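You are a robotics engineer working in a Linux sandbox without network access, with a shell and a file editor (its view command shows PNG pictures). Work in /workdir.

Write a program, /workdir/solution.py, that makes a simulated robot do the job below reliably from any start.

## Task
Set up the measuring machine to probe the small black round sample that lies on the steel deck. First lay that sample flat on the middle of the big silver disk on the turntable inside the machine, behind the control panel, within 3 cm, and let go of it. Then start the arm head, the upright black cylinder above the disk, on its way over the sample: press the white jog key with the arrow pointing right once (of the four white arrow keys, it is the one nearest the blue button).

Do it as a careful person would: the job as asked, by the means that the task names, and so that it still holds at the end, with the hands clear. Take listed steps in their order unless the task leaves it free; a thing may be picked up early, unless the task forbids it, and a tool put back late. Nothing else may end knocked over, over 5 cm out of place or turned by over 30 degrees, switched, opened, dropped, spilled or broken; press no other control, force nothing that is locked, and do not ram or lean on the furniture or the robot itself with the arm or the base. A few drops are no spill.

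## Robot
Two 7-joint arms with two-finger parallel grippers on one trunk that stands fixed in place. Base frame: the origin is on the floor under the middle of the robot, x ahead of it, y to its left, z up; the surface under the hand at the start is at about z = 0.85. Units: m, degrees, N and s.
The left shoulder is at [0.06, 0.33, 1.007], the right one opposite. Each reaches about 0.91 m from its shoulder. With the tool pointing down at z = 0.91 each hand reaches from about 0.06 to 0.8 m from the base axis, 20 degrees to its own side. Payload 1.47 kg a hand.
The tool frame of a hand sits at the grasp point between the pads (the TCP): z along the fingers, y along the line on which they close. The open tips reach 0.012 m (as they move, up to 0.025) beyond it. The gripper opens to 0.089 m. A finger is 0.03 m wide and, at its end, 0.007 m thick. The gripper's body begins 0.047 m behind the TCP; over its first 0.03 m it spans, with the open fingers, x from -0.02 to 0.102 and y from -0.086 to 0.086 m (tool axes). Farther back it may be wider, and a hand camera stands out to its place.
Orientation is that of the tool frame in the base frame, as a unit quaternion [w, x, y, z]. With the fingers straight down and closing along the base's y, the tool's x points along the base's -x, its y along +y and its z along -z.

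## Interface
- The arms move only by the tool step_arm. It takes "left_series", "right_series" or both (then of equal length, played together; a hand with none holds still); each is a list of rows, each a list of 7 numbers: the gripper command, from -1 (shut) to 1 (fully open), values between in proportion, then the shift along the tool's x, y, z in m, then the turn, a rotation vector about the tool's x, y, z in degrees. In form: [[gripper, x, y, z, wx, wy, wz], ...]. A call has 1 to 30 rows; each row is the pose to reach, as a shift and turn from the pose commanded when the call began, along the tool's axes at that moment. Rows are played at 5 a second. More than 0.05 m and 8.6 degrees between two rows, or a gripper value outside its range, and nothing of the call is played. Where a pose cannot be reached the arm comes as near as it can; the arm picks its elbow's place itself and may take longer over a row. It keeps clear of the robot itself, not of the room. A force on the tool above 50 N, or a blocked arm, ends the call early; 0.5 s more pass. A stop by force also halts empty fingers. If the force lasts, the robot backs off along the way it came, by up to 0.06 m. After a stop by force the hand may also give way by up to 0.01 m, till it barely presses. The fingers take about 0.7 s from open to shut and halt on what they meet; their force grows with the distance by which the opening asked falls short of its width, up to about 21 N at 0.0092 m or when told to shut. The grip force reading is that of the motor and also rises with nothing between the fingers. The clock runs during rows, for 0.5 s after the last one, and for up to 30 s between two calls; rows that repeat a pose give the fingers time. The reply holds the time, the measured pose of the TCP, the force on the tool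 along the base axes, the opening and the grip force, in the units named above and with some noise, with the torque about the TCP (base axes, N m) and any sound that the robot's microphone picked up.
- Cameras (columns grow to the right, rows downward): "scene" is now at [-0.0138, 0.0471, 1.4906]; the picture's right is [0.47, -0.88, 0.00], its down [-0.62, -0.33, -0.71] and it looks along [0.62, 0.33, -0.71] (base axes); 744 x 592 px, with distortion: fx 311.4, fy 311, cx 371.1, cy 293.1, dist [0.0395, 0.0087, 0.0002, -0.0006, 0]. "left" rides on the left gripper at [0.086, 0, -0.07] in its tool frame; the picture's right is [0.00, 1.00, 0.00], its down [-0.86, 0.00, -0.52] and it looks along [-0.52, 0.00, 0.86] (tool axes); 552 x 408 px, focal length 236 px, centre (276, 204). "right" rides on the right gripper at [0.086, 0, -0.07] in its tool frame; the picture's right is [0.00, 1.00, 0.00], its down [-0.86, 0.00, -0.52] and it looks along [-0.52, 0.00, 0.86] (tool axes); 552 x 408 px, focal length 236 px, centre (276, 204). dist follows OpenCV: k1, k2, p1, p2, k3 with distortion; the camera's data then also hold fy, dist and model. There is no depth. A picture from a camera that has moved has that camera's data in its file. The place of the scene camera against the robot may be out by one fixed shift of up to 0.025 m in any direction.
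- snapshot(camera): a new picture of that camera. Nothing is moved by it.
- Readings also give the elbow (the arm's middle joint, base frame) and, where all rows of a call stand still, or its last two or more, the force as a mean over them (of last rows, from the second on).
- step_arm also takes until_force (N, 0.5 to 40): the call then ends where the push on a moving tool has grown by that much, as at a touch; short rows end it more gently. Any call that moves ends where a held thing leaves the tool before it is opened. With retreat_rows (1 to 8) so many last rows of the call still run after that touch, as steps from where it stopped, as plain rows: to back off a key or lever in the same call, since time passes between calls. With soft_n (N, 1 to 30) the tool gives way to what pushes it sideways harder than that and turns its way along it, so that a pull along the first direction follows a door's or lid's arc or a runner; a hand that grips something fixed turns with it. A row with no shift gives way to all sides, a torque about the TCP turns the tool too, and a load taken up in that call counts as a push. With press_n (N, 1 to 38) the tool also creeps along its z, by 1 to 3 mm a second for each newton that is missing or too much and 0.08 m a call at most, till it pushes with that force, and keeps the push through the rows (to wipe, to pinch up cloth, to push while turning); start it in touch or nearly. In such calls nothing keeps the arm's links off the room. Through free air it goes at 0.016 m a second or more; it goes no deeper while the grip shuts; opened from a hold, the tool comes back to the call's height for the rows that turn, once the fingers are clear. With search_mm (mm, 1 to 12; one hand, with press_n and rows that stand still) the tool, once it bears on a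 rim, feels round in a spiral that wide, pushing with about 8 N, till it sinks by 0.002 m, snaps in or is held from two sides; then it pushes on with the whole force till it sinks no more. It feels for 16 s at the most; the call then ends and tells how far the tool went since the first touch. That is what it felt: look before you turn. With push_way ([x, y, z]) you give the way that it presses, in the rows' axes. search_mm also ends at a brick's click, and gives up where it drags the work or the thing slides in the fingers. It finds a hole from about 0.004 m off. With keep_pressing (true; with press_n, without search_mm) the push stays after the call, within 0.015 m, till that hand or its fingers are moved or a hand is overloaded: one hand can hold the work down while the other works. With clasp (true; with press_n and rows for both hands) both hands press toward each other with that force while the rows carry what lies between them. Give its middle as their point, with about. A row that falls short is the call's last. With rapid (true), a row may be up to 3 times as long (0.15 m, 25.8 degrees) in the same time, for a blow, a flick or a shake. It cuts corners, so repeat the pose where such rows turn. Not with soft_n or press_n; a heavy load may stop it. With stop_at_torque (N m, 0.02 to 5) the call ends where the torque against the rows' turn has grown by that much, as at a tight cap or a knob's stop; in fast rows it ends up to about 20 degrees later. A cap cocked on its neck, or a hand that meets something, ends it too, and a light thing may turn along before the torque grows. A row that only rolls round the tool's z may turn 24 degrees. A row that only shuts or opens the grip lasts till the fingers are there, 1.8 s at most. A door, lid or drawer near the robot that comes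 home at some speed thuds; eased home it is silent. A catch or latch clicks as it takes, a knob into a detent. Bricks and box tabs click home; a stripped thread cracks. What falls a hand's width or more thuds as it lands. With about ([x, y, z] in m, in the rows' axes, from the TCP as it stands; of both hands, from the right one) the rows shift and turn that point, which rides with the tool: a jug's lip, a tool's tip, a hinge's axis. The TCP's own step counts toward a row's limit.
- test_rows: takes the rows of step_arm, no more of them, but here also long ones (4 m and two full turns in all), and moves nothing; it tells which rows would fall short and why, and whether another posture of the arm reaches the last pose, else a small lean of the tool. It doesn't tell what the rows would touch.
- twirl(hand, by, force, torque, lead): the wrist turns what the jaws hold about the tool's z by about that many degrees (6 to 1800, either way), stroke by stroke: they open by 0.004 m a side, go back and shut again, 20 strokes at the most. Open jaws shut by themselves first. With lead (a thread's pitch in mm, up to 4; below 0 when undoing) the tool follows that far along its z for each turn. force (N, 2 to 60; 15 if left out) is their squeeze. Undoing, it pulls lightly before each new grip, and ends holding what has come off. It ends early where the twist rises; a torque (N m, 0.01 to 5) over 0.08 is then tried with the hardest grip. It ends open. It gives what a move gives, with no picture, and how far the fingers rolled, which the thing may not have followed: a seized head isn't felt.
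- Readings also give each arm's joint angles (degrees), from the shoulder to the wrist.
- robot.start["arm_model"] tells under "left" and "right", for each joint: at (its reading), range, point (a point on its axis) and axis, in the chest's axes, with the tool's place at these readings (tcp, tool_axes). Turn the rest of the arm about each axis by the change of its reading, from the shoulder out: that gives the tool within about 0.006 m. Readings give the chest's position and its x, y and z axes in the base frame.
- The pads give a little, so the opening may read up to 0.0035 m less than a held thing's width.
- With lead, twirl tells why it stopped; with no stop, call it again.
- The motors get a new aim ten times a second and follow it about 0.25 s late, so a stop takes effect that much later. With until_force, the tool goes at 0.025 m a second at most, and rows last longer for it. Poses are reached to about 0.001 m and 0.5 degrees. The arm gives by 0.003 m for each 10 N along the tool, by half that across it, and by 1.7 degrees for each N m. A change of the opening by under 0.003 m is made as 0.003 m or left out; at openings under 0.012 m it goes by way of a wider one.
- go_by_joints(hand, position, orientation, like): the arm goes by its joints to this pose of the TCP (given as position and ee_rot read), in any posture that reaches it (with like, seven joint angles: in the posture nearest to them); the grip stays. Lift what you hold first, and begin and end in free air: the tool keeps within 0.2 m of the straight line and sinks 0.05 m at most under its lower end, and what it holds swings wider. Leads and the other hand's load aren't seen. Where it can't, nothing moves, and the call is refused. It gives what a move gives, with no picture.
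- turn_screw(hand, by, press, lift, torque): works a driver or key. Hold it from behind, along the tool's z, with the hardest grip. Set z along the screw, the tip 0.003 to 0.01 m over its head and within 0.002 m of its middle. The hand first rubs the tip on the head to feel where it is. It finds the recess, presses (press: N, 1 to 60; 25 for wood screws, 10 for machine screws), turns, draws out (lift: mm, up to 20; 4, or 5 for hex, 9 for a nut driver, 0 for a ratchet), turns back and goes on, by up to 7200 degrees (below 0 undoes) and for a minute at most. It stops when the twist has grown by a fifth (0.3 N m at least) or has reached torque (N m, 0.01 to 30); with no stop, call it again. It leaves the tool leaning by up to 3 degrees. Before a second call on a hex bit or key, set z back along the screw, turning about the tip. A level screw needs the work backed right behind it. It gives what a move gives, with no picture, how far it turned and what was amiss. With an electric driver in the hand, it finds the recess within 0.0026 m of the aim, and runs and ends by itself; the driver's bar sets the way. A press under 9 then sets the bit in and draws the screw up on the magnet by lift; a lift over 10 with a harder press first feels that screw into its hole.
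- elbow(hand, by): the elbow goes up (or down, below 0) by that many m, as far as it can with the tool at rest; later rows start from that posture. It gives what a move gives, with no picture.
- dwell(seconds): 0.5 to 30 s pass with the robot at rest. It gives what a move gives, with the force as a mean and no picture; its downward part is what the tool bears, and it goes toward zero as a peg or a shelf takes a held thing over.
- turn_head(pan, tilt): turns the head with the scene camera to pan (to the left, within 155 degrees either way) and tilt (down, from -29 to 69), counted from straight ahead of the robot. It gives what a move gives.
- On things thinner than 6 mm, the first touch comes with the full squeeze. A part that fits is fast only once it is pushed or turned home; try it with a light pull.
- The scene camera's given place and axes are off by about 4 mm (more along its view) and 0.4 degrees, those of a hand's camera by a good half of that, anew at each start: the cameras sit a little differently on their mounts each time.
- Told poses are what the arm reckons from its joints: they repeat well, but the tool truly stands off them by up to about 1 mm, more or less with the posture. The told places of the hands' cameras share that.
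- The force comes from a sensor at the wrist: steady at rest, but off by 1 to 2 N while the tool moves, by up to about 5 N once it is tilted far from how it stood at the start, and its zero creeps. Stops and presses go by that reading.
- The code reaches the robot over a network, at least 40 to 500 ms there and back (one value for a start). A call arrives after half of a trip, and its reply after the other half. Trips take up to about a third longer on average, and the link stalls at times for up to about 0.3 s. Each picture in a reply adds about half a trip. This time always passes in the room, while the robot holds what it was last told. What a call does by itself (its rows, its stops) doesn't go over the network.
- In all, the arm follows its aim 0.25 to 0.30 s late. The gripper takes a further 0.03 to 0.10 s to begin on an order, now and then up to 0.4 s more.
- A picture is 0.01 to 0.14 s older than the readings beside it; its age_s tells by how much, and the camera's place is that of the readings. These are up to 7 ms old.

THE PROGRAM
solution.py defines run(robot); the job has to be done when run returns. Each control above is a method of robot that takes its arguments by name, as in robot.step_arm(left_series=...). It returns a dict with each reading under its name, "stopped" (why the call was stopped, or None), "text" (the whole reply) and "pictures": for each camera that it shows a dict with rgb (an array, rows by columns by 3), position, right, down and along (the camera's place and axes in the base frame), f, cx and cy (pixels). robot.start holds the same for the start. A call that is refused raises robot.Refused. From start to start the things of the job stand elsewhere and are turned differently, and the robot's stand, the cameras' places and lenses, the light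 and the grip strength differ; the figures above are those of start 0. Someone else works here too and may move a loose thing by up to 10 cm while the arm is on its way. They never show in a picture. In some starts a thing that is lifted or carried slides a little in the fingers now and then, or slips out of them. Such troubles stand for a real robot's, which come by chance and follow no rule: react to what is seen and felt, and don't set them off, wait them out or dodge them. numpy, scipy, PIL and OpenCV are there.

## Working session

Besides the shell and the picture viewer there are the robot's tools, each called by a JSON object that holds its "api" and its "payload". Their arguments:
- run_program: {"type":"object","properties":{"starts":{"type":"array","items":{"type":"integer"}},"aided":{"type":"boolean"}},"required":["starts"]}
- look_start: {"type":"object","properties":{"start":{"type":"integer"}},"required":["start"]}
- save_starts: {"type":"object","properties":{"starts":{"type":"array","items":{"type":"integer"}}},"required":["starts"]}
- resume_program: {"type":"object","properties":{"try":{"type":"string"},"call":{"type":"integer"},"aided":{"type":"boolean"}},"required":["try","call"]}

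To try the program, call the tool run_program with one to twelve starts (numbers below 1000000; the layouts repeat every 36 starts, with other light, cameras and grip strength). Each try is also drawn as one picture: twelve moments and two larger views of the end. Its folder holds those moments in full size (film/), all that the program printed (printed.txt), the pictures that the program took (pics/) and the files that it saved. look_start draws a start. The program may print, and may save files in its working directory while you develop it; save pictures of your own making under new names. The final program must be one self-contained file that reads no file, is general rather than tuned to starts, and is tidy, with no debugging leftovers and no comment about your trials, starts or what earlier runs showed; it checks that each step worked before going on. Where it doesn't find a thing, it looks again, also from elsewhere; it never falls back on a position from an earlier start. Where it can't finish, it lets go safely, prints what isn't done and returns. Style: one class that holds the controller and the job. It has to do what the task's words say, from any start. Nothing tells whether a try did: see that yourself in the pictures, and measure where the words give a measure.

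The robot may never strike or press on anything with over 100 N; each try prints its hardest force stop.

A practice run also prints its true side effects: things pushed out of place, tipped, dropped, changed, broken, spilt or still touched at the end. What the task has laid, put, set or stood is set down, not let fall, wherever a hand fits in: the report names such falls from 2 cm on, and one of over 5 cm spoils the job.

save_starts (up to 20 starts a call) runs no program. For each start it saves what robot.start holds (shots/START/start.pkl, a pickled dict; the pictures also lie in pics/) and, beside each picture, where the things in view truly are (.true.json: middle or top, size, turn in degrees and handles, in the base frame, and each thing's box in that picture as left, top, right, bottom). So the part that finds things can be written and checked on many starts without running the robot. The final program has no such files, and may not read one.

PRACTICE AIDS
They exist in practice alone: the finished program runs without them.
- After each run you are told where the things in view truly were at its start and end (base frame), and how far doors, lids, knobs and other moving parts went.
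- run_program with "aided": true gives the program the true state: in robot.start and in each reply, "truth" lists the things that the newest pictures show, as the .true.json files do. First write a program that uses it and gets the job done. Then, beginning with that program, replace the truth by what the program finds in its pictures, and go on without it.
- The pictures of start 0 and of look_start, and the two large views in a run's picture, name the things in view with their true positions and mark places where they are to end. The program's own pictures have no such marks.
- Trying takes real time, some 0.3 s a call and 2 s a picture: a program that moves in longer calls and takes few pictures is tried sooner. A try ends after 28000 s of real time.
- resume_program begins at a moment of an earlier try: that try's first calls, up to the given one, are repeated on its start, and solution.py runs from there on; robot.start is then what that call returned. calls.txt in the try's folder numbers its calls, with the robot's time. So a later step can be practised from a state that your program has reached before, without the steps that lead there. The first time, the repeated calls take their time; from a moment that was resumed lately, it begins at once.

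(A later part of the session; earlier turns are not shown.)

```bash
cd /workdir && cat dev/ls.py; cat dev/mont.py; cat dev/disp.py; ls -d */ ; ls tries 2>/dev/null | tail -15
```

```text
import sys,glob,json,numpy as np
for f in sorted(glob.glob(f'/workdir/runs/{sys.argv[1]}/pics/*left.json')):
    print(f[-13:-10],np.round(json.load(open(f))['position'],2).tolist(),end='; ')
print()
import sys,cv2,numpy as np
def mont(files,out='/tmp/a.png',cols=3,scale=1.2,g=0.65):
    ims=[cv2.imread(f) if isinstance(f,str) else f for f in files]
    h=max(i.shape[0] for i in ims);w=max(i.shape[1] for i in ims)
    ims=[np.pad(i,((0,h-i.shape[0]),(0,w-i.shape[1]),(0,0))) for i in ims]
    while len(ims)%cols: ims.append(ims[0]*0)
    im=np.vstack([np.hstack(ims[k:k+cols]) for k in range(0,len(ims),cols)])
    cv2.imwrite(out,cv2.resize((255*(im/255.)**g).astype('uint8'),None,fx=scale,fy=scale,interpolation=cv2.INTER_CUBIC))
if __name__=='__main__':
    mont(sys.argv[3:],cols=int(sys.argv[1]),scale=float(sys.argv[2]))
import sys,glob,cv2,numpy as np,json
tiles=[]
for d in sorted(glob.glob(f'/workdir/runs/{sys.argv[1]}_start*'),key=lambda s:int(s.split('start')[-1])):
    fs=sorted(glob.glob(d+'/pics/*left.png'))
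    P=[np.array(json.load(open(f[:-4]+'.json'))['position']) for f in fs]
    n=sum(np.linalg.norm(p-P[-1])<0.01 for p in P)
    t=np.hstack([cv2.imread(f)[15:120,60:540] for f in fs[-2:]]);t=cv2.resize(t,None,fx=.6,fy=.6)
    cv2.putText(t,d.split('start')[-1]+f' n{n}',(2,58),0,.5,(0,255,255),1);tiles.append(t)
    print(d.split('/')[-1],'printed:',repr(open(d+'/printed.txt').read()[-150:]))
if len(tiles)%2: tiles.append(0*tiles[0])
cv2.imwrite('/tmp/a.png',np.vstack([np.hstack(tiles[i:i+2]) for i in range(0,len(tiles),2)]))
__pycache__/
dev/
pics/
runs/
shots/
start0/
```

View /tmp/a.png

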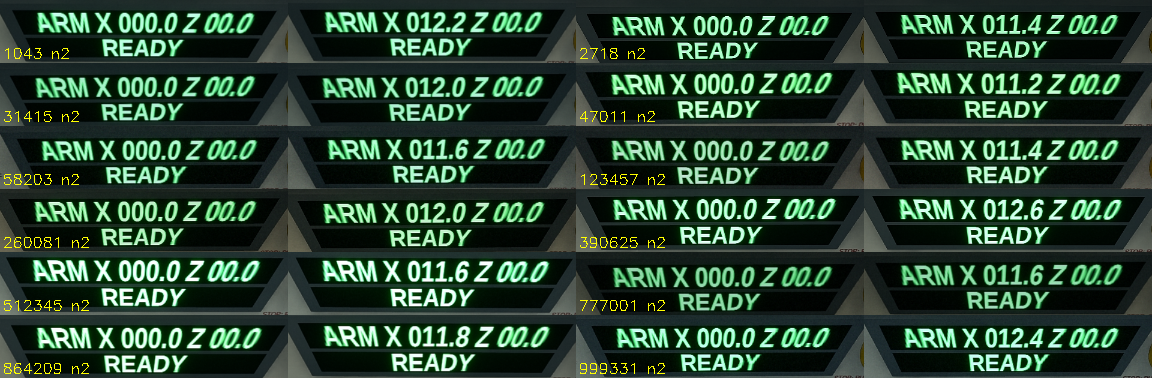

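```bash
cd /workdir && for s in 1043 31415 47011 123457 260081 390625 512345 777001 2718; do echo == $s; python3 dev/ls.py 023_start$s; done; ls runs/023_start47011; cat runs/023_start47011/calls.txt | cut -c1-200
```

```text
== 1043
000 [0.25, 0.32, 1.25]; 005 [0.42, 0.22, 1.21]; 007 [0.43, 0.22, 1.21]; 010 [0.42, 0.08, 1.21]; 012 [0.66, 0.2, 1.28]; 015 [0.56, 0.1, 1.31]; 021 [0.43, 0.12, 1.0]; 030 [0.43, 0.12, 0.98]; 035 [0.44, 0.19, 1.0]; 050 [0.44, -0.03, 0.98]; 053 [0.36, -0.03, 1.04]; 057 [0.36, -0.03, 0.99]; 067 [0.91, 0.18, 1.17]; 069 [0.66, 0.21, 1.28]; 073 [0.5, 0.19, 1.08]; 081 [0.5, 0.2, 1.08]; 
== 31415
000 [0.22, 0.24, 1.24]; 005 [0.43, 0.22, 1.21]; 007 [0.42, 0.22, 1.21]; 010 [0.43, 0.08, 1.21]; 012 [0.66, 0.21, 1.28]; 015 [0.56, 0.1, 1.31]; 021 [0.44, 0.1, 1.0]; 030 [0.44, 0.1, 0.98]; 034 [0.45, 0.17, 1.0]; 048 [0.44, -0.03, 0.98]; 050 [0.36, -0.03, 1.04]; 054 [0.36, -0.03, 0.99]; 065 [0.91, 0.18, 1.17]; 067 [0.66, 0.2, 1.28]; 071 [0.5, 0.19, 1.08]; 079 [0.5, 0.19, 1.08]; 
== 47011
000 [0.29, 0.34, 1.22]; 005 [0.43, 0.22, 1.21]; 007 [0.42, 0.22, 1.21]; 009 [0.42, 0.08, 1.21]; 012 [0.66, 0.26, 1.28]; 014 [0.56, 0.15, 1.31]; 020 [0.45, 0.16, 1.0]; 033 [0.45, -0.02, 0.98]; 036 [0.36, -0.02, 1.04]; 040 [0.36, -0.02, 0.99]; 048 [0.45, 0.06, 1.08]; 053 [0.43, 0.05, 1.2]; 055 [0.43, 0.16, 1.2]; 060 [0.45, 0.04, 1.02]; 072 [0.45, -0.02, 0.98]; 074 [0.36, -0.02, 1.04]; 078 [0.36, -0.03, 0.99]; 088 [0.91, 0.23, 1.18]; 091 [0.66, 0.26, 1.28]; 094 [0.5, 0.25, 1.08]; 102 [0.5, 0.25, 1.08]; 
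== 123457
000 [0.22, 0.24, 1.25]; 005 [0.43, 0.22, 1.21]; 007 [0.42, 0.22, 1.21]; 009 [0.43, 0.08, 1.21]; 012 [0.66, 0.21, 1.28]; 014 [0.56, 0.1, 1.31]; 020 [0.44, 0.14, 1.0]; 033 [0.44, -0.02, 0.98]; 036 [0.36, -0.03, 1.04]; 040 [0.36, -0.03, 0.99]; 048 [0.54, 0.11, 1.11]; 053 [0.43, -0.0, 1.2]; 055 [0.43, 0.12, 1.2]; 060 [0.57, 0.07, 1.03]; 069 [0.47, -0.01, 1.0]; 073 [0.45, 0.03, 1.01]; 085 [0.44, -0.02, 0.98]; 087 [0.36, -0.03, 1.04]; 091 [0.36, -0.03, 0.99]; 098 [0.36, -0.03, 1.04]; 100 [0.36, -0.02, 1.04]; 104 [0.36, -0.03, 0.99]; 114 [0.9, 0.18, 1.17]; 117 [0.66, 0.21, 1.28]; 120 [0.5, 0.2, 1.08]; 127 [0.5, 0.2, 1.08]; 
== 260081
000 [0.28, 0.36, 1.31]; 005 [0.42, 0.22, 1.21]; 007 [0.42, 0.22, 1.21]; 009 [0.42, 0.08, 1.21]; 012 [0.66, 0.21, 1.28]; 014 [0.56, 0.1, 1.31]; 020 [0.45, 0.08, 1.01]; 029 [0.47, 0.08, 0.98]; 034 [0.41, 0.05, 1.0]; 044 [0.44, -0.02, 1.0]; 049 [0.43, -0.01, 1.2]; 051 [0.43, 0.12, 1.2]; 056 [0.41, 0.05, 1.0]; 067 [0.44, -0.02, 0.98]; 070 [0.36, -0.02, 1.04]; 074 [0.36, -0.03, 0.99]; 084 [0.91, 0.18, 1.17]; 086 [0.66, 0.21, 1.28]; 090 [0.5, 0.2, 1.08]; 097 [0.5, 0.19, 1.08]; 
== 390625
000 [0.23, 0.23, 1.27]; 005 [0.42, 0.22, 1.21]; 007 [0.42, 0.22, 1.21]; 010 [0.42, 0.08, 1.21]; 012 [0.66, 0.21, 1.28]; 015 [0.56, 0.1, 1.31]; 021 [0.43, 0.1, 1.0]; 026 [0.45, 0.16, 1.01]; 039 [0.44, -0.03, 0.98]; 042 [0.36, -0.03, 1.04]; 046 [0.36, -0.03, 0.99]; 057 [0.9, 0.18, 1.17]; 059 [0.66, 0.2, 1.28]; 063 [0.5, 0.19, 1.08]; 071 [0.5, 0.2, 1.08]; 
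== 512345
000 [0.22, 0.24, 1.25]; 005 [0.42, 0.22, 1.21]; 007 [0.42, 0.22, 1.21]; 009 [0.42, 0.08, 1.21]; 012 [0.66, 0.26, 1.27]; 014 [0.55, 0.15, 1.31]; 020 [0.45, 0.15, 1.02]; 033 [0.44, -0.02, 0.98]; 036 [0.36, -0.03, 1.04]; 040 [0.36, -0.03, 0.99]; 047 [0.36, -0.03, 1.04]; 049 [0.36, -0.03, 1.04]; 053 [0.36, -0.03, 0.99]; 061 [0.45, 0.05, 1.08]; 066 [0.43, 0.05, 1.2]; 068 [0.43, 0.17, 1.2]; 073 [0.45, -0.0, 1.01]; 085 [0.44, -0.02, 0.98]; 087 [0.36, -0.03, 1.04]; 091 [0.36, -0.03, 0.99]; 101 [0.9, 0.23, 1.17]; 104 [0.65, 0.26, 1.28]; 107 [0.5, 0.25, 1.08]; 114 [0.5, 0.25, 1.08]; 
== 777001
000 [0.32, 0.38, 1.23]; 005 [0.43, 0.22, 1.21]; 007 [0.42, 0.22, 1.21]; 009 [0.42, 0.08, 1.21]; 012 [0.66, 0.21, 1.28]; 014 [0.56, 0.1, 1.31]; 020 [0.44, 0.14, 1.0]; 029 [0.44, 0.14, 0.98]; 034 [0.43, -0.01, 1.2]; 036 [0.43, 0.12, 1.2]; 041 [0.38, 0.17, 1.0]; 054 [0.44, -0.03, 0.98]; 056 [0.36, -0.03, 1.04]; 060 [0.36, -0.03, 0.99]; 068 [0.37, -0.03, 1.04]; 071 [0.36, -0.03, 1.04]; 075 [0.36, -0.03, 0.99]; 085 [0.91, 0.18, 1.18]; 087 [0.66, 0.21, 1.28]; 091 [0.5, 0.19, 1.08]; 098 [0.5, 0.19, 1.08]; 
== 2718
000 [0.23, 0.23, 1.24]; 005 [0.43, 0.22, 1.21]; 007 [0.43, 0.22, 1.21]; 009 [0.42, 0.08, 1.21]; 012 [0.66, 0.21, 1.28]; 015 [0.55, 0.1, 1.31]; 021 [0.45, 0.14, 1.02]; 033 [0.44, -0.03, 0.98]; 035 [0.36, -0.03, 1.04]; 040 [0.36, -0.03, 0.99]; 050 [0.91, 0.18, 1.17]; 052 [0.66, 0.21, 1.28]; 056 [0.5, 0.19, 1.08]; 064 [0.5, 0.2, 1.08]; 
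calls.txt
film
film.png
pics
printed.txt
solution.py
1 2.4 s step_arm
2 5.8 s go_by_joints
3 6.6 s step_arm
4 6.8 s snapshot
5 7.7 s step_arm
6 7.8 s snapshot
7 9.5 s step_arm
8 9.6 s snapshot
9 12.5 s step_arm
10 12.6 s snapshot
11 14.4 s step_arm
12 14.5 s snapshot
13 16.3 s test_rows
14 18.5 s step_arm
15 21.0 s step_arm
16 22.0 s step_arm
17 22.1 s snapshot
18 24.0 s step_arm
19 27.4 s step_arm
20 28.3 s step_arm
21 29.8 s step_arm
22 31.0 s step_arm
23 32.8 s step_arm
24 35.3 s step_arm
25 36.5 s step_arm
26 37.8 s step_arm
27 37.9 s snapshot
28 40.8 s step_arm
29 40.9 s snapshot
30 42.7 s step_arm
31 46.2 s step_arm
32 46.4 s snapshot
33 47.3 s step_arm
34 48.7 s step_arm
35 49.7 s step_arm
36 51.4 s step_arm
37 53.1 s step_arm
38 54.3 s step_arm
39 54.6 s snapshot
40 56.1 s step_arm
41 57.5 s step_arm
42 59.6 s step_arm
43 59.7 s snapshot
44 61.2 s step_arm
45 61.4 s snapshot
46 63.6 s step_arm
47 65.2 s step_arm
48 66.3 s step_arm
49 66.4 s snapshot
50 69.9 s step_arm
51 73.6 s step_arm
52 74.4 s step_arm
53 76.1 s step_arm
54 77.5 s step_arm
55 79.9 s step_arm
56 81.2 s step_arm
57 82.4 s step_arm
58 82.6 s snapshot
59 85.3 s step_arm
60 85.4 s snapshot
61 87.2 s step_arm
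62 90.7 s step_arm
63 90.8 s snapshot
64 91.7 s step_arm
65 93.1 s step_arm
66 94.2 s step_arm
67 99.3 s step_arm
68 101.1 s step_arm
69 102.6 s step_arm
70 104.0 s step_arm
71 104.1 s snapshot
72 106.8 s step_arm
73 107.0 s snapshot
74 108.5 s step_arm
75 111.0 s step_arm
76 111.0 s snapshot
77 112.4 s step_arm
78 113.7 s step_arm
79 117.5 s step_arm
80 118.5 s step_arm
81 120.0 s step_arm
82 120.2 s snapshot
83 121.7 s step_arm
84 122.9 s step_arm
85 124.6 s step_arm
```

```bash
cd /workdir && cat solution.py
```

```text
"""Lay the black sample on the middle of the turntable's disk, then press the jog-right key once.

The left hand does the work and measures everything with its own camera. The disk lies so deep in
the machine that the hand reaches it only when it leans forward, so the sample has to be gripped
with that same lean to come down flat. Where there is no room to lean, the upright hand first sets
the sample down on an open spot of the deck. The sample is carried low; if it slides in the pads it
is set down and gripped anew, and if it is lost it is looked for and picked up again.
"""
import itertools

import cv2
import numpy as np
from scipy.spatial.distance import cdist
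from scipy.spatial.transform import Rotation

UP = np.array([0.0, 0.0, 1.0])
LEVEL = np.array([1.0, 1.0, 0.0])

# The gripper. TIP_REACH: how far the tips stand beyond the TCP, against the opening.
FULL_OPENING = 0.089
GRASP_OPENING = 0.062
FINGER_WIDTH = 0.029
TIP_REACH = ([0.0, 0.04, 0.055, 0.07, 0.089], [0.0245, 0.0242, 0.0218, 0.0186, 0.012])

# Round things are known by their rims: (radius, top, foot, sign). Top and foot count along the axis
# from the thing's reference point; the sign is +1 where the outside is brighter than the inside.
SAMPLE_RADIUS = 0.02
SAMPLE_HEIGHT = 0.014
RING_RADIUS = 0.191
SAMPLE_RIMS = [(SAMPLE_RADIUS, 0.0, -SAMPLE_HEIGHT, 1)]
STANDING_RIMS = [(SAMPLE_RADIUS, SAMPLE_HEIGHT / 2, -SAMPLE_HEIGHT / 2, 1)]
TURNTABLE_RIMS = [(0.15, 0.0, -0.003, -1), (0.154, -0.021, -0.021, 1), (RING_RADIUS, -0.019, -0.019, -1)]

# The machine's build. BUTTONS: hue range in degrees and distance to the right of the blue button.
# KEYS: where the keys and dials sit, ahead and to the right of the blue button.
BUTTONS = {"blue": (195, 240, 0.0), "green": (120, 175, 0.10), "yellow": (30, 60, 0.15)}
KEYS = np.array([(0, 0), (0, 0.05), (0, 0.10), (0, 0.15), (0.004, -0.063), (-0.014, -0.099), (0.025, -0.099),
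                 (0.004, -0.135), (0.019, -0.197), (0.019, -0.293)])
PANEL_FRONT = 0.031     # before the blue button
PANEL_DEPTH = 0.145     # from its front to its back
SLOT_DEPTH = 0.169      # from the panel's front to the middle of the slot between it and the stage
SLOT_HEIGHT = 0.024     # above the deck: the slot's floor
PANEL_HEIGHT = 0.029    # above the deck
KEY_HEIGHT = 0.038      # above the deck
DISPLAY_HEIGHT = 0.065  # above the deck
STAGE_HEIGHT = 0.092    # above the deck: the plate under the turntable
CLAMP_HEIGHT = 0.012    # above the disk
FREE_RADIUS = 0.10      # this much of the disk is clear of the clamps
DECK_DEPTH = 0.22       # before the panel
NOMINAL_DECK = 0.85

# What a carried sample has to clear: (from this gap to the panel's front on, height above the deck).
TERRACES = [(0.018, KEY_HEIGHT), (-0.075, DISPLAY_HEIGHT), (-0.165, STAGE_HEIGHT)]

# The leaning hand needs this distance from its shoulder and from the panel's front.
LEAN_RADIUS = 0.42
LEAN_CLEARANCE = 0.055

MOST_GRIPS = 30
CLEAR_MATCH = 0.85      # a rim score that leaves no doubt
CARRY_HEIGHT = 0.018    # of the sample above what lies below it
CENTRED = 0.02          # the sample is laid anew if it is seen farther than this from the disk's middle
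SLIDE_SIGN = 0.0005     # the jaws close by more than this when the sample slides toward the tips


class ProbeSetup:
    """The controller and the job. A step that cannot be done raises RuntimeError."""

    def __init__(self, robot):
        self.robot = robot
        self.state = dict(robot.start)
        self.opening = {"left": FULL_OPENING, "right": FULL_OPENING}
        self.shoulder = np.array(self.state["chest position"]) + self.state["arm_model"]["left"]["point"][0]
        self.home = self.shoulder + [0.30, -0.11, 0.11]
        self.mount_error = np.zeros(3)
        self.deck = NOMINAL_DECK
        self.blue = self.ahead = self.rightward = None
        self.disk = self.lean = None

    # ------------------------------------------------------------------ moving

    @staticmethod
    def attitude(lean, yaw):
        """Tool axes with the fingers leaning forward from straight down and the camera on the far side."""
        return Rotation.from_euler("xyz", [180, -lean, yaw], degrees=True).as_matrix()

    @staticmethod
    def leans(axes):
        return axes[2, 0] > 0.2

    @staticmethod
    def heading(vector):
        return np.degrees(np.arctan2(vector[1], vector[0]))

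    def reaching(self, point):
        """The leaning attitude, turned the way from the shoulder to this point."""
        return self.attitude(self.lean, self.heading(point - self.shoulder))

    def pose(self, hand="left"):
        w, x, y, z = self.state[hand + "_ee_rot"]
        return np.array(self.state[hand + "_position"]), Rotation.from_quat([x, y, z, w]).as_matrix()

    def tip(self, axes, opening=2 * SAMPLE_RADIUS):
        """From the TCP to the lowest place between the finger tips: their corner, if the hand leans."""
        return axes @ [-FINGER_WIDTH / 2 if self.leans(axes) else 0.0, 0.0, np.interp(opening, *TIP_REACH)]

    def foot(self):
        """Where the underside of a held sample is."""
        here, axes = self.pose()
        return here + self.tip(axes)

    def steps(self, waypoints, speed, hand="left"):
        """One pose for each row, on straight lines through the (position, axes) waypoints."""
        poses = [self.pose(hand)]
        for there, new_axes in waypoints:
            here, axes = poses[-1]
            turn = Rotation.from_matrix(axes.T @ new_axes).as_rotvec()
            count = int(max(np.linalg.norm(there - here) * 5 / speed, np.degrees(np.linalg.norm(turn)) / 7)) + 1
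            poses += [(here + part * (there - here), axes @ Rotation.from_rotvec(part * turn).as_matrix())
                      for part in np.arange(1, count + 1) / count]
        return poses[1:]

    def rows(self, poses, hand="left"):
        origin, frame = self.pose(hand)
        return [[2 * self.opening[hand] / FULL_OPENING - 1, *(frame.T @ (position - origin)).tolist(),
                 *Rotation.from_matrix(frame.T @ axes).as_rotvec(degrees=True).tolist()] for position, axes in poses]

    def play(self, poses, hand="left", **options):
        reply = self.robot.step_arm(**{hand + "_series": self.rows(poses, hand)}, **options)
        self.state.update(reply)
        return reply

    def follow(self, waypoints, speed, hand="left", **options):
        """Go through the waypoints. False if the move was stopped or fell short."""
        position, axes = waypoints[-1]
        for _ in range(2):
            poses = self.steps(waypoints, speed, hand)
            for first in range(0, len(poses), 30):
                if self.play(poses[first:first + 30], hand, **options)["stopped"]:
                    return False
            here, frame = self.pose(hand)
            miss = np.linalg.norm(here - position)
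            if miss < 0.004 and Rotation.from_matrix(frame.T @ axes).magnitude() < 0.03:
                return True
            if miss > 0.03:
                return False
            waypoints = waypoints[-1:]
        return False

    def move(self, position, speed, **options):
        return self.follow([(position, self.pose()[1])], speed, **options)

    def go(self, position, axes, speed=0.18, **options):
        """A move through free air that has to arrive. The turntable is entered and left by its front."""
        waypoints, here = [(position, axes)], self.pose()[0]
        if self.over_turntable(here) != self.over_turntable(position):
            inner = here if self.over_turntable(here) else position
            gate = self.gate() * LEVEL + max(inner[2], self.disk[2] + 0.06) * UP
            waypoints.insert(0, (gate, self.reaching(gate)))
        if not self.follow(waypoints, speed, **options):
            raise RuntimeError(f"the hand did not get to {np.round(position, 3)}")

    def rise(self, height):
        """Lift the hand straight up to at least this height."""
        here = self.pose()[0]
        if here[2] < height - 0.002:
            self.move(here * LEVEL + height * UP, speed=0.12)

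    def feel_down(self, depth):
        """Lower the hand slowly. True if something stopped it within that depth."""
        return not self.move(self.pose()[0] - depth * UP, speed=0.012, until_force=3.0)

    def grip(self, opening):
        if opening != self.opening["left"]:
            self.opening["left"] = opening
            self.play([self.pose()] * 2)

    def holding(self):
        return self.opening["left"] == 0 and abs(self.state["left_finger_gap"] - 2 * SAMPLE_RADIUS) < 0.005

    def make_ready(self):
        """Put the right hand aside and bring the left one over the deck, its camera on the far side."""
        aside = self.shoulder * [1, -1, 1] + [0.24, 0.03, 0.26]
        if not self.follow([(aside, self.attitude(0, 160))], 0.18, "right"):
            raise RuntimeError("the right hand did not get out of the way")
        x, y, z, w = Rotation.from_matrix(self.attitude(15, 0)).as_quat()
        self.state.update(self.robot.go_by_joints(
            hand="left", position=self.home.tolist(), orientation=[w, x, y, z], like=[20, -30, 0, 125, 0, 60, 20]))

    # ------------------------------------------------------------------ pictures

    def look(self):
        """A picture of the left hand, with its log brightness, in which edges weigh the same under any light."""
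        view = dict(self.robot.snapshot(camera="left")["pictures"]["left"])
        view["position"] = view["position"] + self.pose()[1] @ self.mount_error
        grey = cv2.GaussianBlur(view["rgb"].astype(np.float32).mean(axis=2), (0, 0), 0.8)
        view["shade"] = np.log(grey + 0.1 * float(np.median(grey)) + 1)
        pixels = view["rgb"].reshape(-1, 3)[::7].astype(np.float32)
        white = np.median(pixels[pixels.sum(axis=1) >= np.median(pixels.sum(axis=1))], axis=0)
        view["colour"] = view["rgb"] / white
        return view

    def look_from(self, position, lean, yaw=0.0):
        self.go(position, self.attitude(lean, yaw))
        return self.look()

    @staticmethod
    def read(view, points, layer="shade"):
        """A layer of the picture where these points (rows by columns by 3) appear; NaN outside it."""
        offset = points - view["position"]
        depth = np.maximum(offset @ view["along"], 1e-3)
        u = view["cx"] + view["f"] * (offset @ view["right"]) / depth
        v = view["cy"] + view["f"] * (offset @ view["down"]) / depth
        height, width = view[layer].shape[:2]
        u, v = np.clip(u, -1, width).astype(np.float32), np.clip(v, -1, height).astype(np.float32)
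        return cv2.remap(view[layer], u, v, cv2.INTER_LINEAR, borderValue=(np.nan,) * 3)

    def calibrate_camera(self):
        """Measure how the camera sits on its mount, from the edges of the dark finger tips over the deck."""
        edges, outward = [], []
        for side, part in itertools.product((-1, 1), np.linspace(0, 1, 6)):
            corner = np.array([FINGER_WIDTH / 2, side * self.state["left_finger_gap"] / 2, TIP_REACH[1][-1]])
            edges += [corner + [0, side * (0.002 + 0.004 * part), 0], corner - [0.002 + 0.012 * part, 0, 0]]
            outward += [[0.0006, 0, 0], [0, -side * 0.0006, 0]]
        moves = np.array(list(itertools.product(range(-6, 7), repeat=3)), float)
        for leftward in (0.0, -0.07, -0.14):
            view = self.look_from(self.home + [0, leftward, 0], 15)
            here, axes = self.pose()
            error = np.zeros(3)
            for size in (0.0012, 0.0003):
                errors = error + size * moves
                points = np.array(edges) - errors[:, None]
                outer, inner = (self.read(view, here + (points + way * np.array(outward)) @ axes.T) for way in (1, -1))
                scores = np.tanh(np.nan_to_num(outer - inner) / 0.6).mean(axis=1)
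                error = errors[scores.argmax()]
            if scores.max() > 0.7:
                self.mount_error = error
                return

    @staticmethod
    def grid(centre, half, cell):
        """Points of a level square round the centre, rows along x and columns along y."""
        steps = np.arange(-round(half / cell), round(half / cell) + 1) * cell
        x, y = np.meshgrid(steps, steps, indexing="ij")
        return np.stack([x, y, 0 * x], axis=-1) + centre

    @staticmethod
    def circle(count):
        angles = np.linspace(0, 2 * np.pi, count, endpoint=False)
        return np.stack([np.cos(angles), np.sin(angles), 0 * angles], axis=-1)

    @staticmethod
    def blobs(mask, points, least, most):
        """The middles of the mask's compact patches whose area in square metres is within these limits."""
        cell = points[1, 0, 0] - points[0, 0, 0]
        _, _, stats, middles = cv2.connectedComponentsWithStats(mask.astype(np.uint8))
        return [points[0, 0] + [row * cell, column * cell, 0.0]
                for (_, _, width, height, area), (column, row) in zip(stats[1:], middles[1:])
                if least < area * cell ** 2 < most and area > 0.25 * max(width, height) ** 2]

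    @staticmethod
    def triangulate(views, points):
        """Where the lines from each camera through its point meet."""
        matrix, vector = np.zeros((3, 3)), np.zeros(3)
        for view, point in zip(views, points):
            ray = (point - view["position"]) / np.linalg.norm(point - view["position"])
            across = np.eye(3) - np.outer(ray, ray)
            matrix += across
            vector += across @ point
        return np.linalg.solve(matrix, vector)

    def rim_votes(self, view, rims, centre, half, cell):
        """For each point of a level grid, how much of the rims would show if the thing stood there."""
        votes = 0.0
        for radius, top, foot, sign in rims:
            pad = int(radius / cell) + 3
            plan = self.read(view, self.grid(centre + (top + foot) / 2 * UP, (round(half / cell) + pad) * cell, cell))
            slopes = np.nan_to_num(np.gradient(cv2.GaussianBlur(plan, (0, 0), 0.8)))
            slopes /= np.hypot(*slopes) + 0.02
            x, y = np.mgrid[-pad:pad + 1, -pad:pad + 1]
            ring = np.maximum(0, 1.2 - np.abs(np.hypot(x, y) - radius / cell))
            for slope, outward in zip(slopes, (x, y)):
                kernel = sign * ring * outward / (ring.sum() * radius / cell)
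                votes = votes + cv2.filter2D(slope, -1, kernel)[pad:-pad, pad:-pad]
        return votes / len(rims)

    def rim_scores(self, views, rims, centres, axis):
        """How well the rims' outlines match the pictures, up to 1, for each of the centres."""
        radial = Rotation.from_rotvec(np.arccos(axis[2]) * np.cross(UP, axis)).apply(self.circle(60))
        scores = []
        for view, (radius, top, foot, sign) in itertools.product(views, rims):
            sight = view["position"] - centres.mean(axis=0) - radius * radial
            facing = axis if sight.mean(axis=0) @ axis > 0 else -axis
            wall_shows = np.sum(sight * radial, axis=1, keepdims=True) > 0
< truncated lines 295-457 >
...()) < -0.12:
            rounds.reverse()
        self.rise(self.disk[2] + 0.06)
        self.grip(FULL_OPENING)
        matches = []
        for views in itertools.chain(*map(self.pairs, rounds)):
            matches.append(self.match_sample_anywhere(views))
            if matches[-1][1] > CLEAR_MATCH:
                break
            standing = self.see_sample_on_edge(views)
            if standing is not None:
                self.tip_over(*standing)
                return self.see_sample_below()
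        sample, _ = max(matches, key=lambda match: match[1])
        if sample is None:
            raise RuntimeError("the sample was not found")
        return sample

    def see_jog_key(self, view):
        """Of the four white keys with a black arrow, the one nearest the blue button; or None."""
        points = self.grid(self.blue, 0.2, 0.0005)
        plan = np.nan_to_num(self.read(view, points))
        paper = cv2.morphologyEx(plan, cv2.MORPH_CLOSE, np.ones((31, 31)))
        ink = cv2.morphologyEx((paper - plan > 0.45).astype(np.uint8), cv2.MORPH_OPEN, np.ones((5, 5)))
        collar = 0.0085 * self.circle(24)
        arrows = [spot for spot in self.blobs(ink, points, 2e-5, 1.2e-4)
                  if self.read(view, spot + collar[None]).min() > self.read(view, spot[None, None])[0, 0] + 0.45]
        for group in map(np.array, itertools.combinations(arrows, 4)):
            middle = group.mean(axis=0)
            group = group[np.argsort(np.linalg.norm(group - self.blue, axis=1))]
            opposite = np.linalg.norm(group[0] + group[3] - 2 * middle) < 0.008
            key = group[0] - middle
            if opposite and 0.02 < key @ self.rightward < 0.05 and abs(key @ self.ahead) < 0.008:
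                return group[0]
        return None

    # ------------------------------------------------------------------ the lie of the land

    def by_panel(self, ahead, rightward, up):
        """A point given from the blue button, along the panel's own axes."""
        return self.blue + ahead * self.ahead + rightward * self.rightward + up * UP

    def gap_to_panel(self, point):
        """How far a point lies in front of the panel's front face; below 0 behind it."""
        return (self.blue - point) @ self.ahead - PANEL_FRONT

    def off_centre(self, point):
        return np.linalg.norm((point - self.disk) * LEVEL)

    def on_panel(self, point):
        return -PANEL_DEPTH < self.gap_to_panel(point) < 0.01 and (point - self.blue) @ self.rightward < 0.2

    def in_slot(self, sample):
        return (-SLOT_DEPTH - 0.035 < self.gap_to_panel(sample) < -PANEL_DEPTH
                and -0.36 < (sample - self.blue) @ self.rightward < 0.12
                and abs(sample[2] - SAMPLE_HEIGHT - self.deck - SLOT_HEIGHT) < 0.01)

    def over_turntable(self, point):
        return self.disk is not None and self.off_centre(point) < RING_RADIUS

    def gate(self):
        """The place before the turntable from which the hand passes in between the machine's two heads."""
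        inward = (self.disk - self.shoulder) * LEVEL
        return self.disk - (RING_RADIUS + 0.035) * inward / np.linalg.norm(inward)

    def terrain(self, point):
        """The top of whatever a sample or the finger tips could meet at this place."""
        if self.off_centre(point) < RING_RADIUS + 0.04:
            return self.disk[2] + (CLAMP_HEIGHT if self.off_centre(point) > FREE_RADIUS else 0.0)
        gap = self.gap_to_panel(point)
        return self.deck + max((height for limit, height in TERRACES if gap < limit), default=0.0)

    def could_lie(self, sample):
        """Whether a sample with its top here would rest on something, and within reach."""
        height, gap = sample[2] - SAMPLE_HEIGHT - self.deck, self.gap_to_panel(sample)
        if self.over_turntable(sample):
            return abs(self.deck + height - self.disk[2]) < 0.025 and gap > self.gap_to_panel(self.disk) - 0.06
        if self.on_panel(sample):
            return 0.02 < height < DISPLAY_HEIGHT and (sample - self.blue) @ self.rightward > -0.16
        if gap < -PANEL_DEPTH:
            before_disk = gap > self.gap_to_panel(self.disk) and abs((sample - self.disk) @ self.rightward) < 0.16
            return self.in_slot(sample) or (before_disk and abs(height - STAGE_HEIGHT) < 0.01)
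        return gap < DECK_DEPTH and abs(height) < 0.01

    def keys_below(self, point):
        """Whether a key could lie under the upright fingers as they close here."""
        offsets = np.abs(KEYS - np.array([self.ahead, self.rightward]) @ (point - self.blue))
        return (offsets < [0.028, 0.05]).all(axis=1).any()

    def room_to_lean(self, sample):
        if sample[2] > self.deck + STAGE_HEIGHT:
            return True
        return (np.linalg.norm((sample - self.shoulder) * LEVEL) > LEAN_RADIUS
                and self.gap_to_panel(sample) > LEAN_CLEARANCE)

    def can_rest(self, point):
        """Whether the deck or the free part of the disk lies under this place."""
        return self.gap_to_panel(point) > 0.025 or self.off_centre(point) < FREE_RADIUS

    def open_spot(self):
        """The nearest place along the panel's front where the hand has ample room to lean."""
        spot = self.by_panel(-PANEL_FRONT - LEAN_CLEARANCE - 0.025, -0.1, -KEY_HEIGHT)
        while np.linalg.norm((spot - self.shoulder) * LEVEL) < LEAN_RADIUS + 0.04:
            spot = spot + 0.005 * self.rightward
        return spot

    def route(self, goal):
        """Places for the held sample, straight up and on to the goal, just above whatever lies below."""
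        corners = [self.foot() * LEVEL, goal * LEVEL]
        if self.over_turntable(corners[0]) != self.over_turntable(goal):
            corners.insert(1, self.gate() * LEVEL)
        places = np.vstack([np.linspace(a, b, int(np.linalg.norm(b - a) / 0.005) + 2)
                            for a, b in zip(corners, corners[1:])])
        tops = np.array([self.terrain(place) for place in places])
        places[:, 2] = (tops - cdist(places, places)).max(axis=1) + CARRY_HEIGHT
        return [*places[:-1:6], places[-1]]

    # ------------------------------------------------------------------ handling the sample

    def hover_over(self, sample):
        """Follow the sample till it lies right under the open fingers. Gives its place, or None."""
        self.grip(GRASP_OPENING)
        for _ in range(6):
            axes = self.reaching(sample) if self.room_to_lean(sample) else self.attitude(0, self.heading(self.ahead))
            hover = sample - self.tip(axes) + 0.04 * UP
            gap = self.gap_to_panel(sample)
            if not self.leans(axes) and 0 < gap < 0.07:
                hover += (0.07 - gap) * (0.5 * UP - self.ahead)
            if self.over_turntable(sample):
                self.go(hover, axes, until_force=8.0)
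            else:
                if np.linalg.norm((self.pose()[0] - hover) * LEVEL) > 0.03:
                    above = hover + (0.04 if gap > 0 else 0.08) * UP
                    self.rise(above[2])
                    self.go(above, axes)
                self.go(hover, axes)
            seen = self.see_sample(self.look(), sample, 0.12, sample[2] - SAMPLE_HEIGHT)
            if seen is None or np.linalg.norm(seen - sample) < 0.008:
                return seen
            sample = seen
        return None

    def pick(self, sample):
        """Grip the sample as low as what lies under it allows. True if it is between the pads."""
        axes = self.pose()[1]
        aims = (sample + shift * self.ahead for shift in (0.0, 0.003, 0.006, 0.009))
        aim = next((aim for aim in aims if not self.keys_below(aim)), sample)
        if not self.move(aim - self.tip(axes) + 0.012 * UP, speed=0.08, until_force=6.0):
            return False
        if self.keys_below(aim):
            floor = self.deck + KEY_HEIGHT + 0.001
        else:
            touched = self.feel_down(0.04)
            floor = self.pose()[0][2] + self.tip(axes, GRASP_OPENING)[2]
            if not touched or floor > sample[2] - 0.002:
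                return False
            if abs(floor - self.deck) < 0.005:
                self.deck = floor
        seen = self.see_sample(self.look(), sample, 0.04, floor) if self.leans(axes) else None
        if seen is not None:
            if np.linalg.norm((seen - sample) * LEVEL) > 0.008:
                return False
            aim = seen
        self.move(aim * LEVEL + (floor + 0.001) * UP - self.tip(axes), speed=0.03)
        self.grip(0.0)
        return self.holding()

    def fish_out(self, sample):
        """Grip a sample in the slot and draw it from under the stage's edge. True if it is between the pads."""
        axes = self.attitude(10, self.heading(self.ahead))
        inward = -(SLOT_DEPTH + self.gap_to_panel(sample)) * self.ahead
        entry = sample - inward - self.tip(axes)
        self.grip(GRASP_OPENING)
        self.go(entry + 0.09 * UP, axes)
        if not (self.move(entry + 0.004 * UP, speed=0.05, until_force=4.0) and self.feel_down(0.03)):
            return False
        self.move(self.pose()[0] + 0.7 * inward + 0.003 * UP, speed=0.02, until_force=4.0)
        self.grip(0.0)
        self.move(self.pose()[0] - inward + 0.012 * UP, speed=0.02, until_force=4.0)
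        return self.holding()

    def tip_over(self, centre, axis):
        """Push a sample that stands on its edge over with the shut fingers, toward the middle of the deck."""
        if (axis @ self.ahead) * (self.gap_to_panel(centre) - DECK_DEPTH / 2) < 0:
            axis = -axis
        axes = self.attitude(0, (self.heading(axis) + 45) % 90 - 45)
        start = centre - 0.03 * axis + 0.012 * UP
        if self.keys_below(start):
            raise RuntimeError("the sample stands on its edge, too near the keys")
        start = start - self.tip(axes, 0.0)
        self.grip(0.0)
        self.go(start + 0.06 * UP, axes)
        self.go(start, axes, until_force=6.0)
        self.move(start + 0.042 * axis, speed=0.02, until_force=6.0)
        self.rise(start[2] + 0.06)
        self.grip(GRASP_OPENING)

    def carry(self, goal):
        """Take the sample toward the goal. Ends early if it is lost, or if it has slid with far still to go."""
        axes, gripped = self.pose()[1], self.state["left_finger_gap"]
        places, leg = self.route(goal), []
        for number, place in enumerate(places):
            axes = self.reaching(place) if self.leans(axes) else axes
            leg.append((place - self.tip(axes), axes))
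            to_go = len(places) - 1 - number
            if to_go == 0 or (to_go >= 4 and number % 4 == 0 and self.can_rest(place)):
                arrived = self.follow(leg, speed=0.23 if number else 0.08)
                if self.holding() and not arrived:
                    raise RuntimeError("the way was blocked")
                if self.state["left_finger_gap"] < gripped - SLIDE_SIGN:
                    return
                leg = []

    def let_go(self):
        """Lower a held sample till it rests, open the fingers and lift them clear. True if it was set down so."""
        if self.holding() and not self.feel_down(0.07):
            raise RuntimeError("nothing was felt under the sample")
        set_down = self.holding()
        self.grip(GRASP_OPENING)
        self.move(self.pose()[0] + 0.035 * UP, speed=0.08)
        return set_down

    # ------------------------------------------------------------------ the job

    def lay_sample(self):
        """Move the sample, by as many grips as it takes, till it has been set down and seen on the disk's middle."""
        self.make_ready()
        self.calibrate_camera()
        views = self.find_panel()
        self.find_disk()
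        sample, _ = self.match_sample_anywhere(views)
        for _ in range(MOST_GRIPS):
            if sample is None:
                sample = self.search_sample()
            if sample is not None and not self.in_slot(sample):
                sample = self.hover_over(sample)
            if sample is None:
                continue
            take = self.fish_out if self.in_slot(sample) else self.pick
            if take(sample):
                self.carry(self.disk if self.leans(self.pose()[1]) else self.open_spot())
            set_down = self.let_go()
            sample = self.see_sample_below()
            if set_down and self.over_turntable(self.foot()):
                afar = self.see_sample(next(self.machine_views()), self.disk, 0.15, self.disk[2])
                sample = sample if afar is None else afar
                if sample is not None and self.off_centre(sample) < CENTRED:
                    return
        raise RuntimeError("the sample did not get onto the middle of the disk")

    def press_key(self):
        """Press once with the shut fingers. A new try follows only if no click came and the display is unchanged."""
        yaw = self.heading(self.ahead)
        axes = self.attitude(0, yaw)
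        self.grip(0.0)
        for offset in ((-0.03, -0.08, 0.10), (-0.04, -0.04, 0.13), (-0.02, -0.12, 0.08), (-0.05, -0.08, 0.11)):
            before = self.look_from(self.by_panel(*offset), 15, yaw)
            key = self.see_jog_key(before)
            if key is None:
                continue
            on_key = key - self.tip(axes, 0.0)
            self.go(on_key + 0.04 * UP, axes)
            self.go(on_key + 0.012 * UP, axes, speed=0.06)
            poses = self.steps([(on_key - 0.008 * UP, axes)], speed=0.008)
            poses += [(poses[-1][0] + back * UP, axes) for back in (0.008, 0.016)]
            heard = self.play(poses, until_force=5.0, retreat_rows=2).get("heard")
            self.rise(on_key[2] + 0.04)
            after = self.look_from(self.by_panel(*offset), 15, yaw)
            newly_lit = after["shade"] - cv2.dilate(before["shade"], np.ones((3, 3))) > 0.6
            if "click" in str(heard) or newly_lit.sum() > 20:
                return
        raise RuntimeError("the key was not found or did not answer")

    def withdraw(self):
        """Set down what may still be held, and take the hand clear of the machine."""
        if self.holding():
            if not self.can_rest(self.foot()):
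                self.carry(self.open_spot())
            self.let_go()
        if self.disk is not None:
            self.rise(self.disk[2] + 0.06)
            self.go(self.home, self.attitude(15, 0))
        self.grip(FULL_OPENING)

    def run(self):
        left_to_do = ["lay the sample on the middle of the disk", "press the jog-right key"]
        try:
            for step in (self.lay_sample, self.press_key):
                step()
                left_to_do.pop(0)
        except (RuntimeError, self.robot.Refused) as trouble:
            print(f"Not done: {'; '.join(left_to_do)} ({trouble}).")
        try:
            self.withdraw()
        except (RuntimeError, self.robot.Refused) as trouble:
            print(f"Not done: take the hand clear ({trouble}).")


def run(robot):
    ProbeSetup(robot).run()
```

```bash
cd /workdir/runs && m(){ d=023_start$1; o=$2; shift 2; fs=""; for n in "$@"; do fs="$fs $d/pics/${n}_left.png"; done; python3 ../dev/mont.py 4 0.7 $fs; cp /tmp/a.png /tmp/$o.png; }; m 47011 b1 020 033 040 048 053 060 072 078; m 123457 b2 020 040 048 060 069 073 091 098; m 512345 b3 020 040 047 053 061 066 073 091; m 260081 b4 020 029 034 044 049 056 067 074; m 777001 b5 020 029 034 041 054 060 068 075; python3 ../dev/mont.py 4 0.7 023_start1043/pics/{021,030,035,050}_left.png 023_start31415/pics/{021,030,034,048}_left.png 023_start390625/pics/{021,026,039}_left.png; cp /tmp/a.png /tmp/b6.png
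```

```text
(no output)
```

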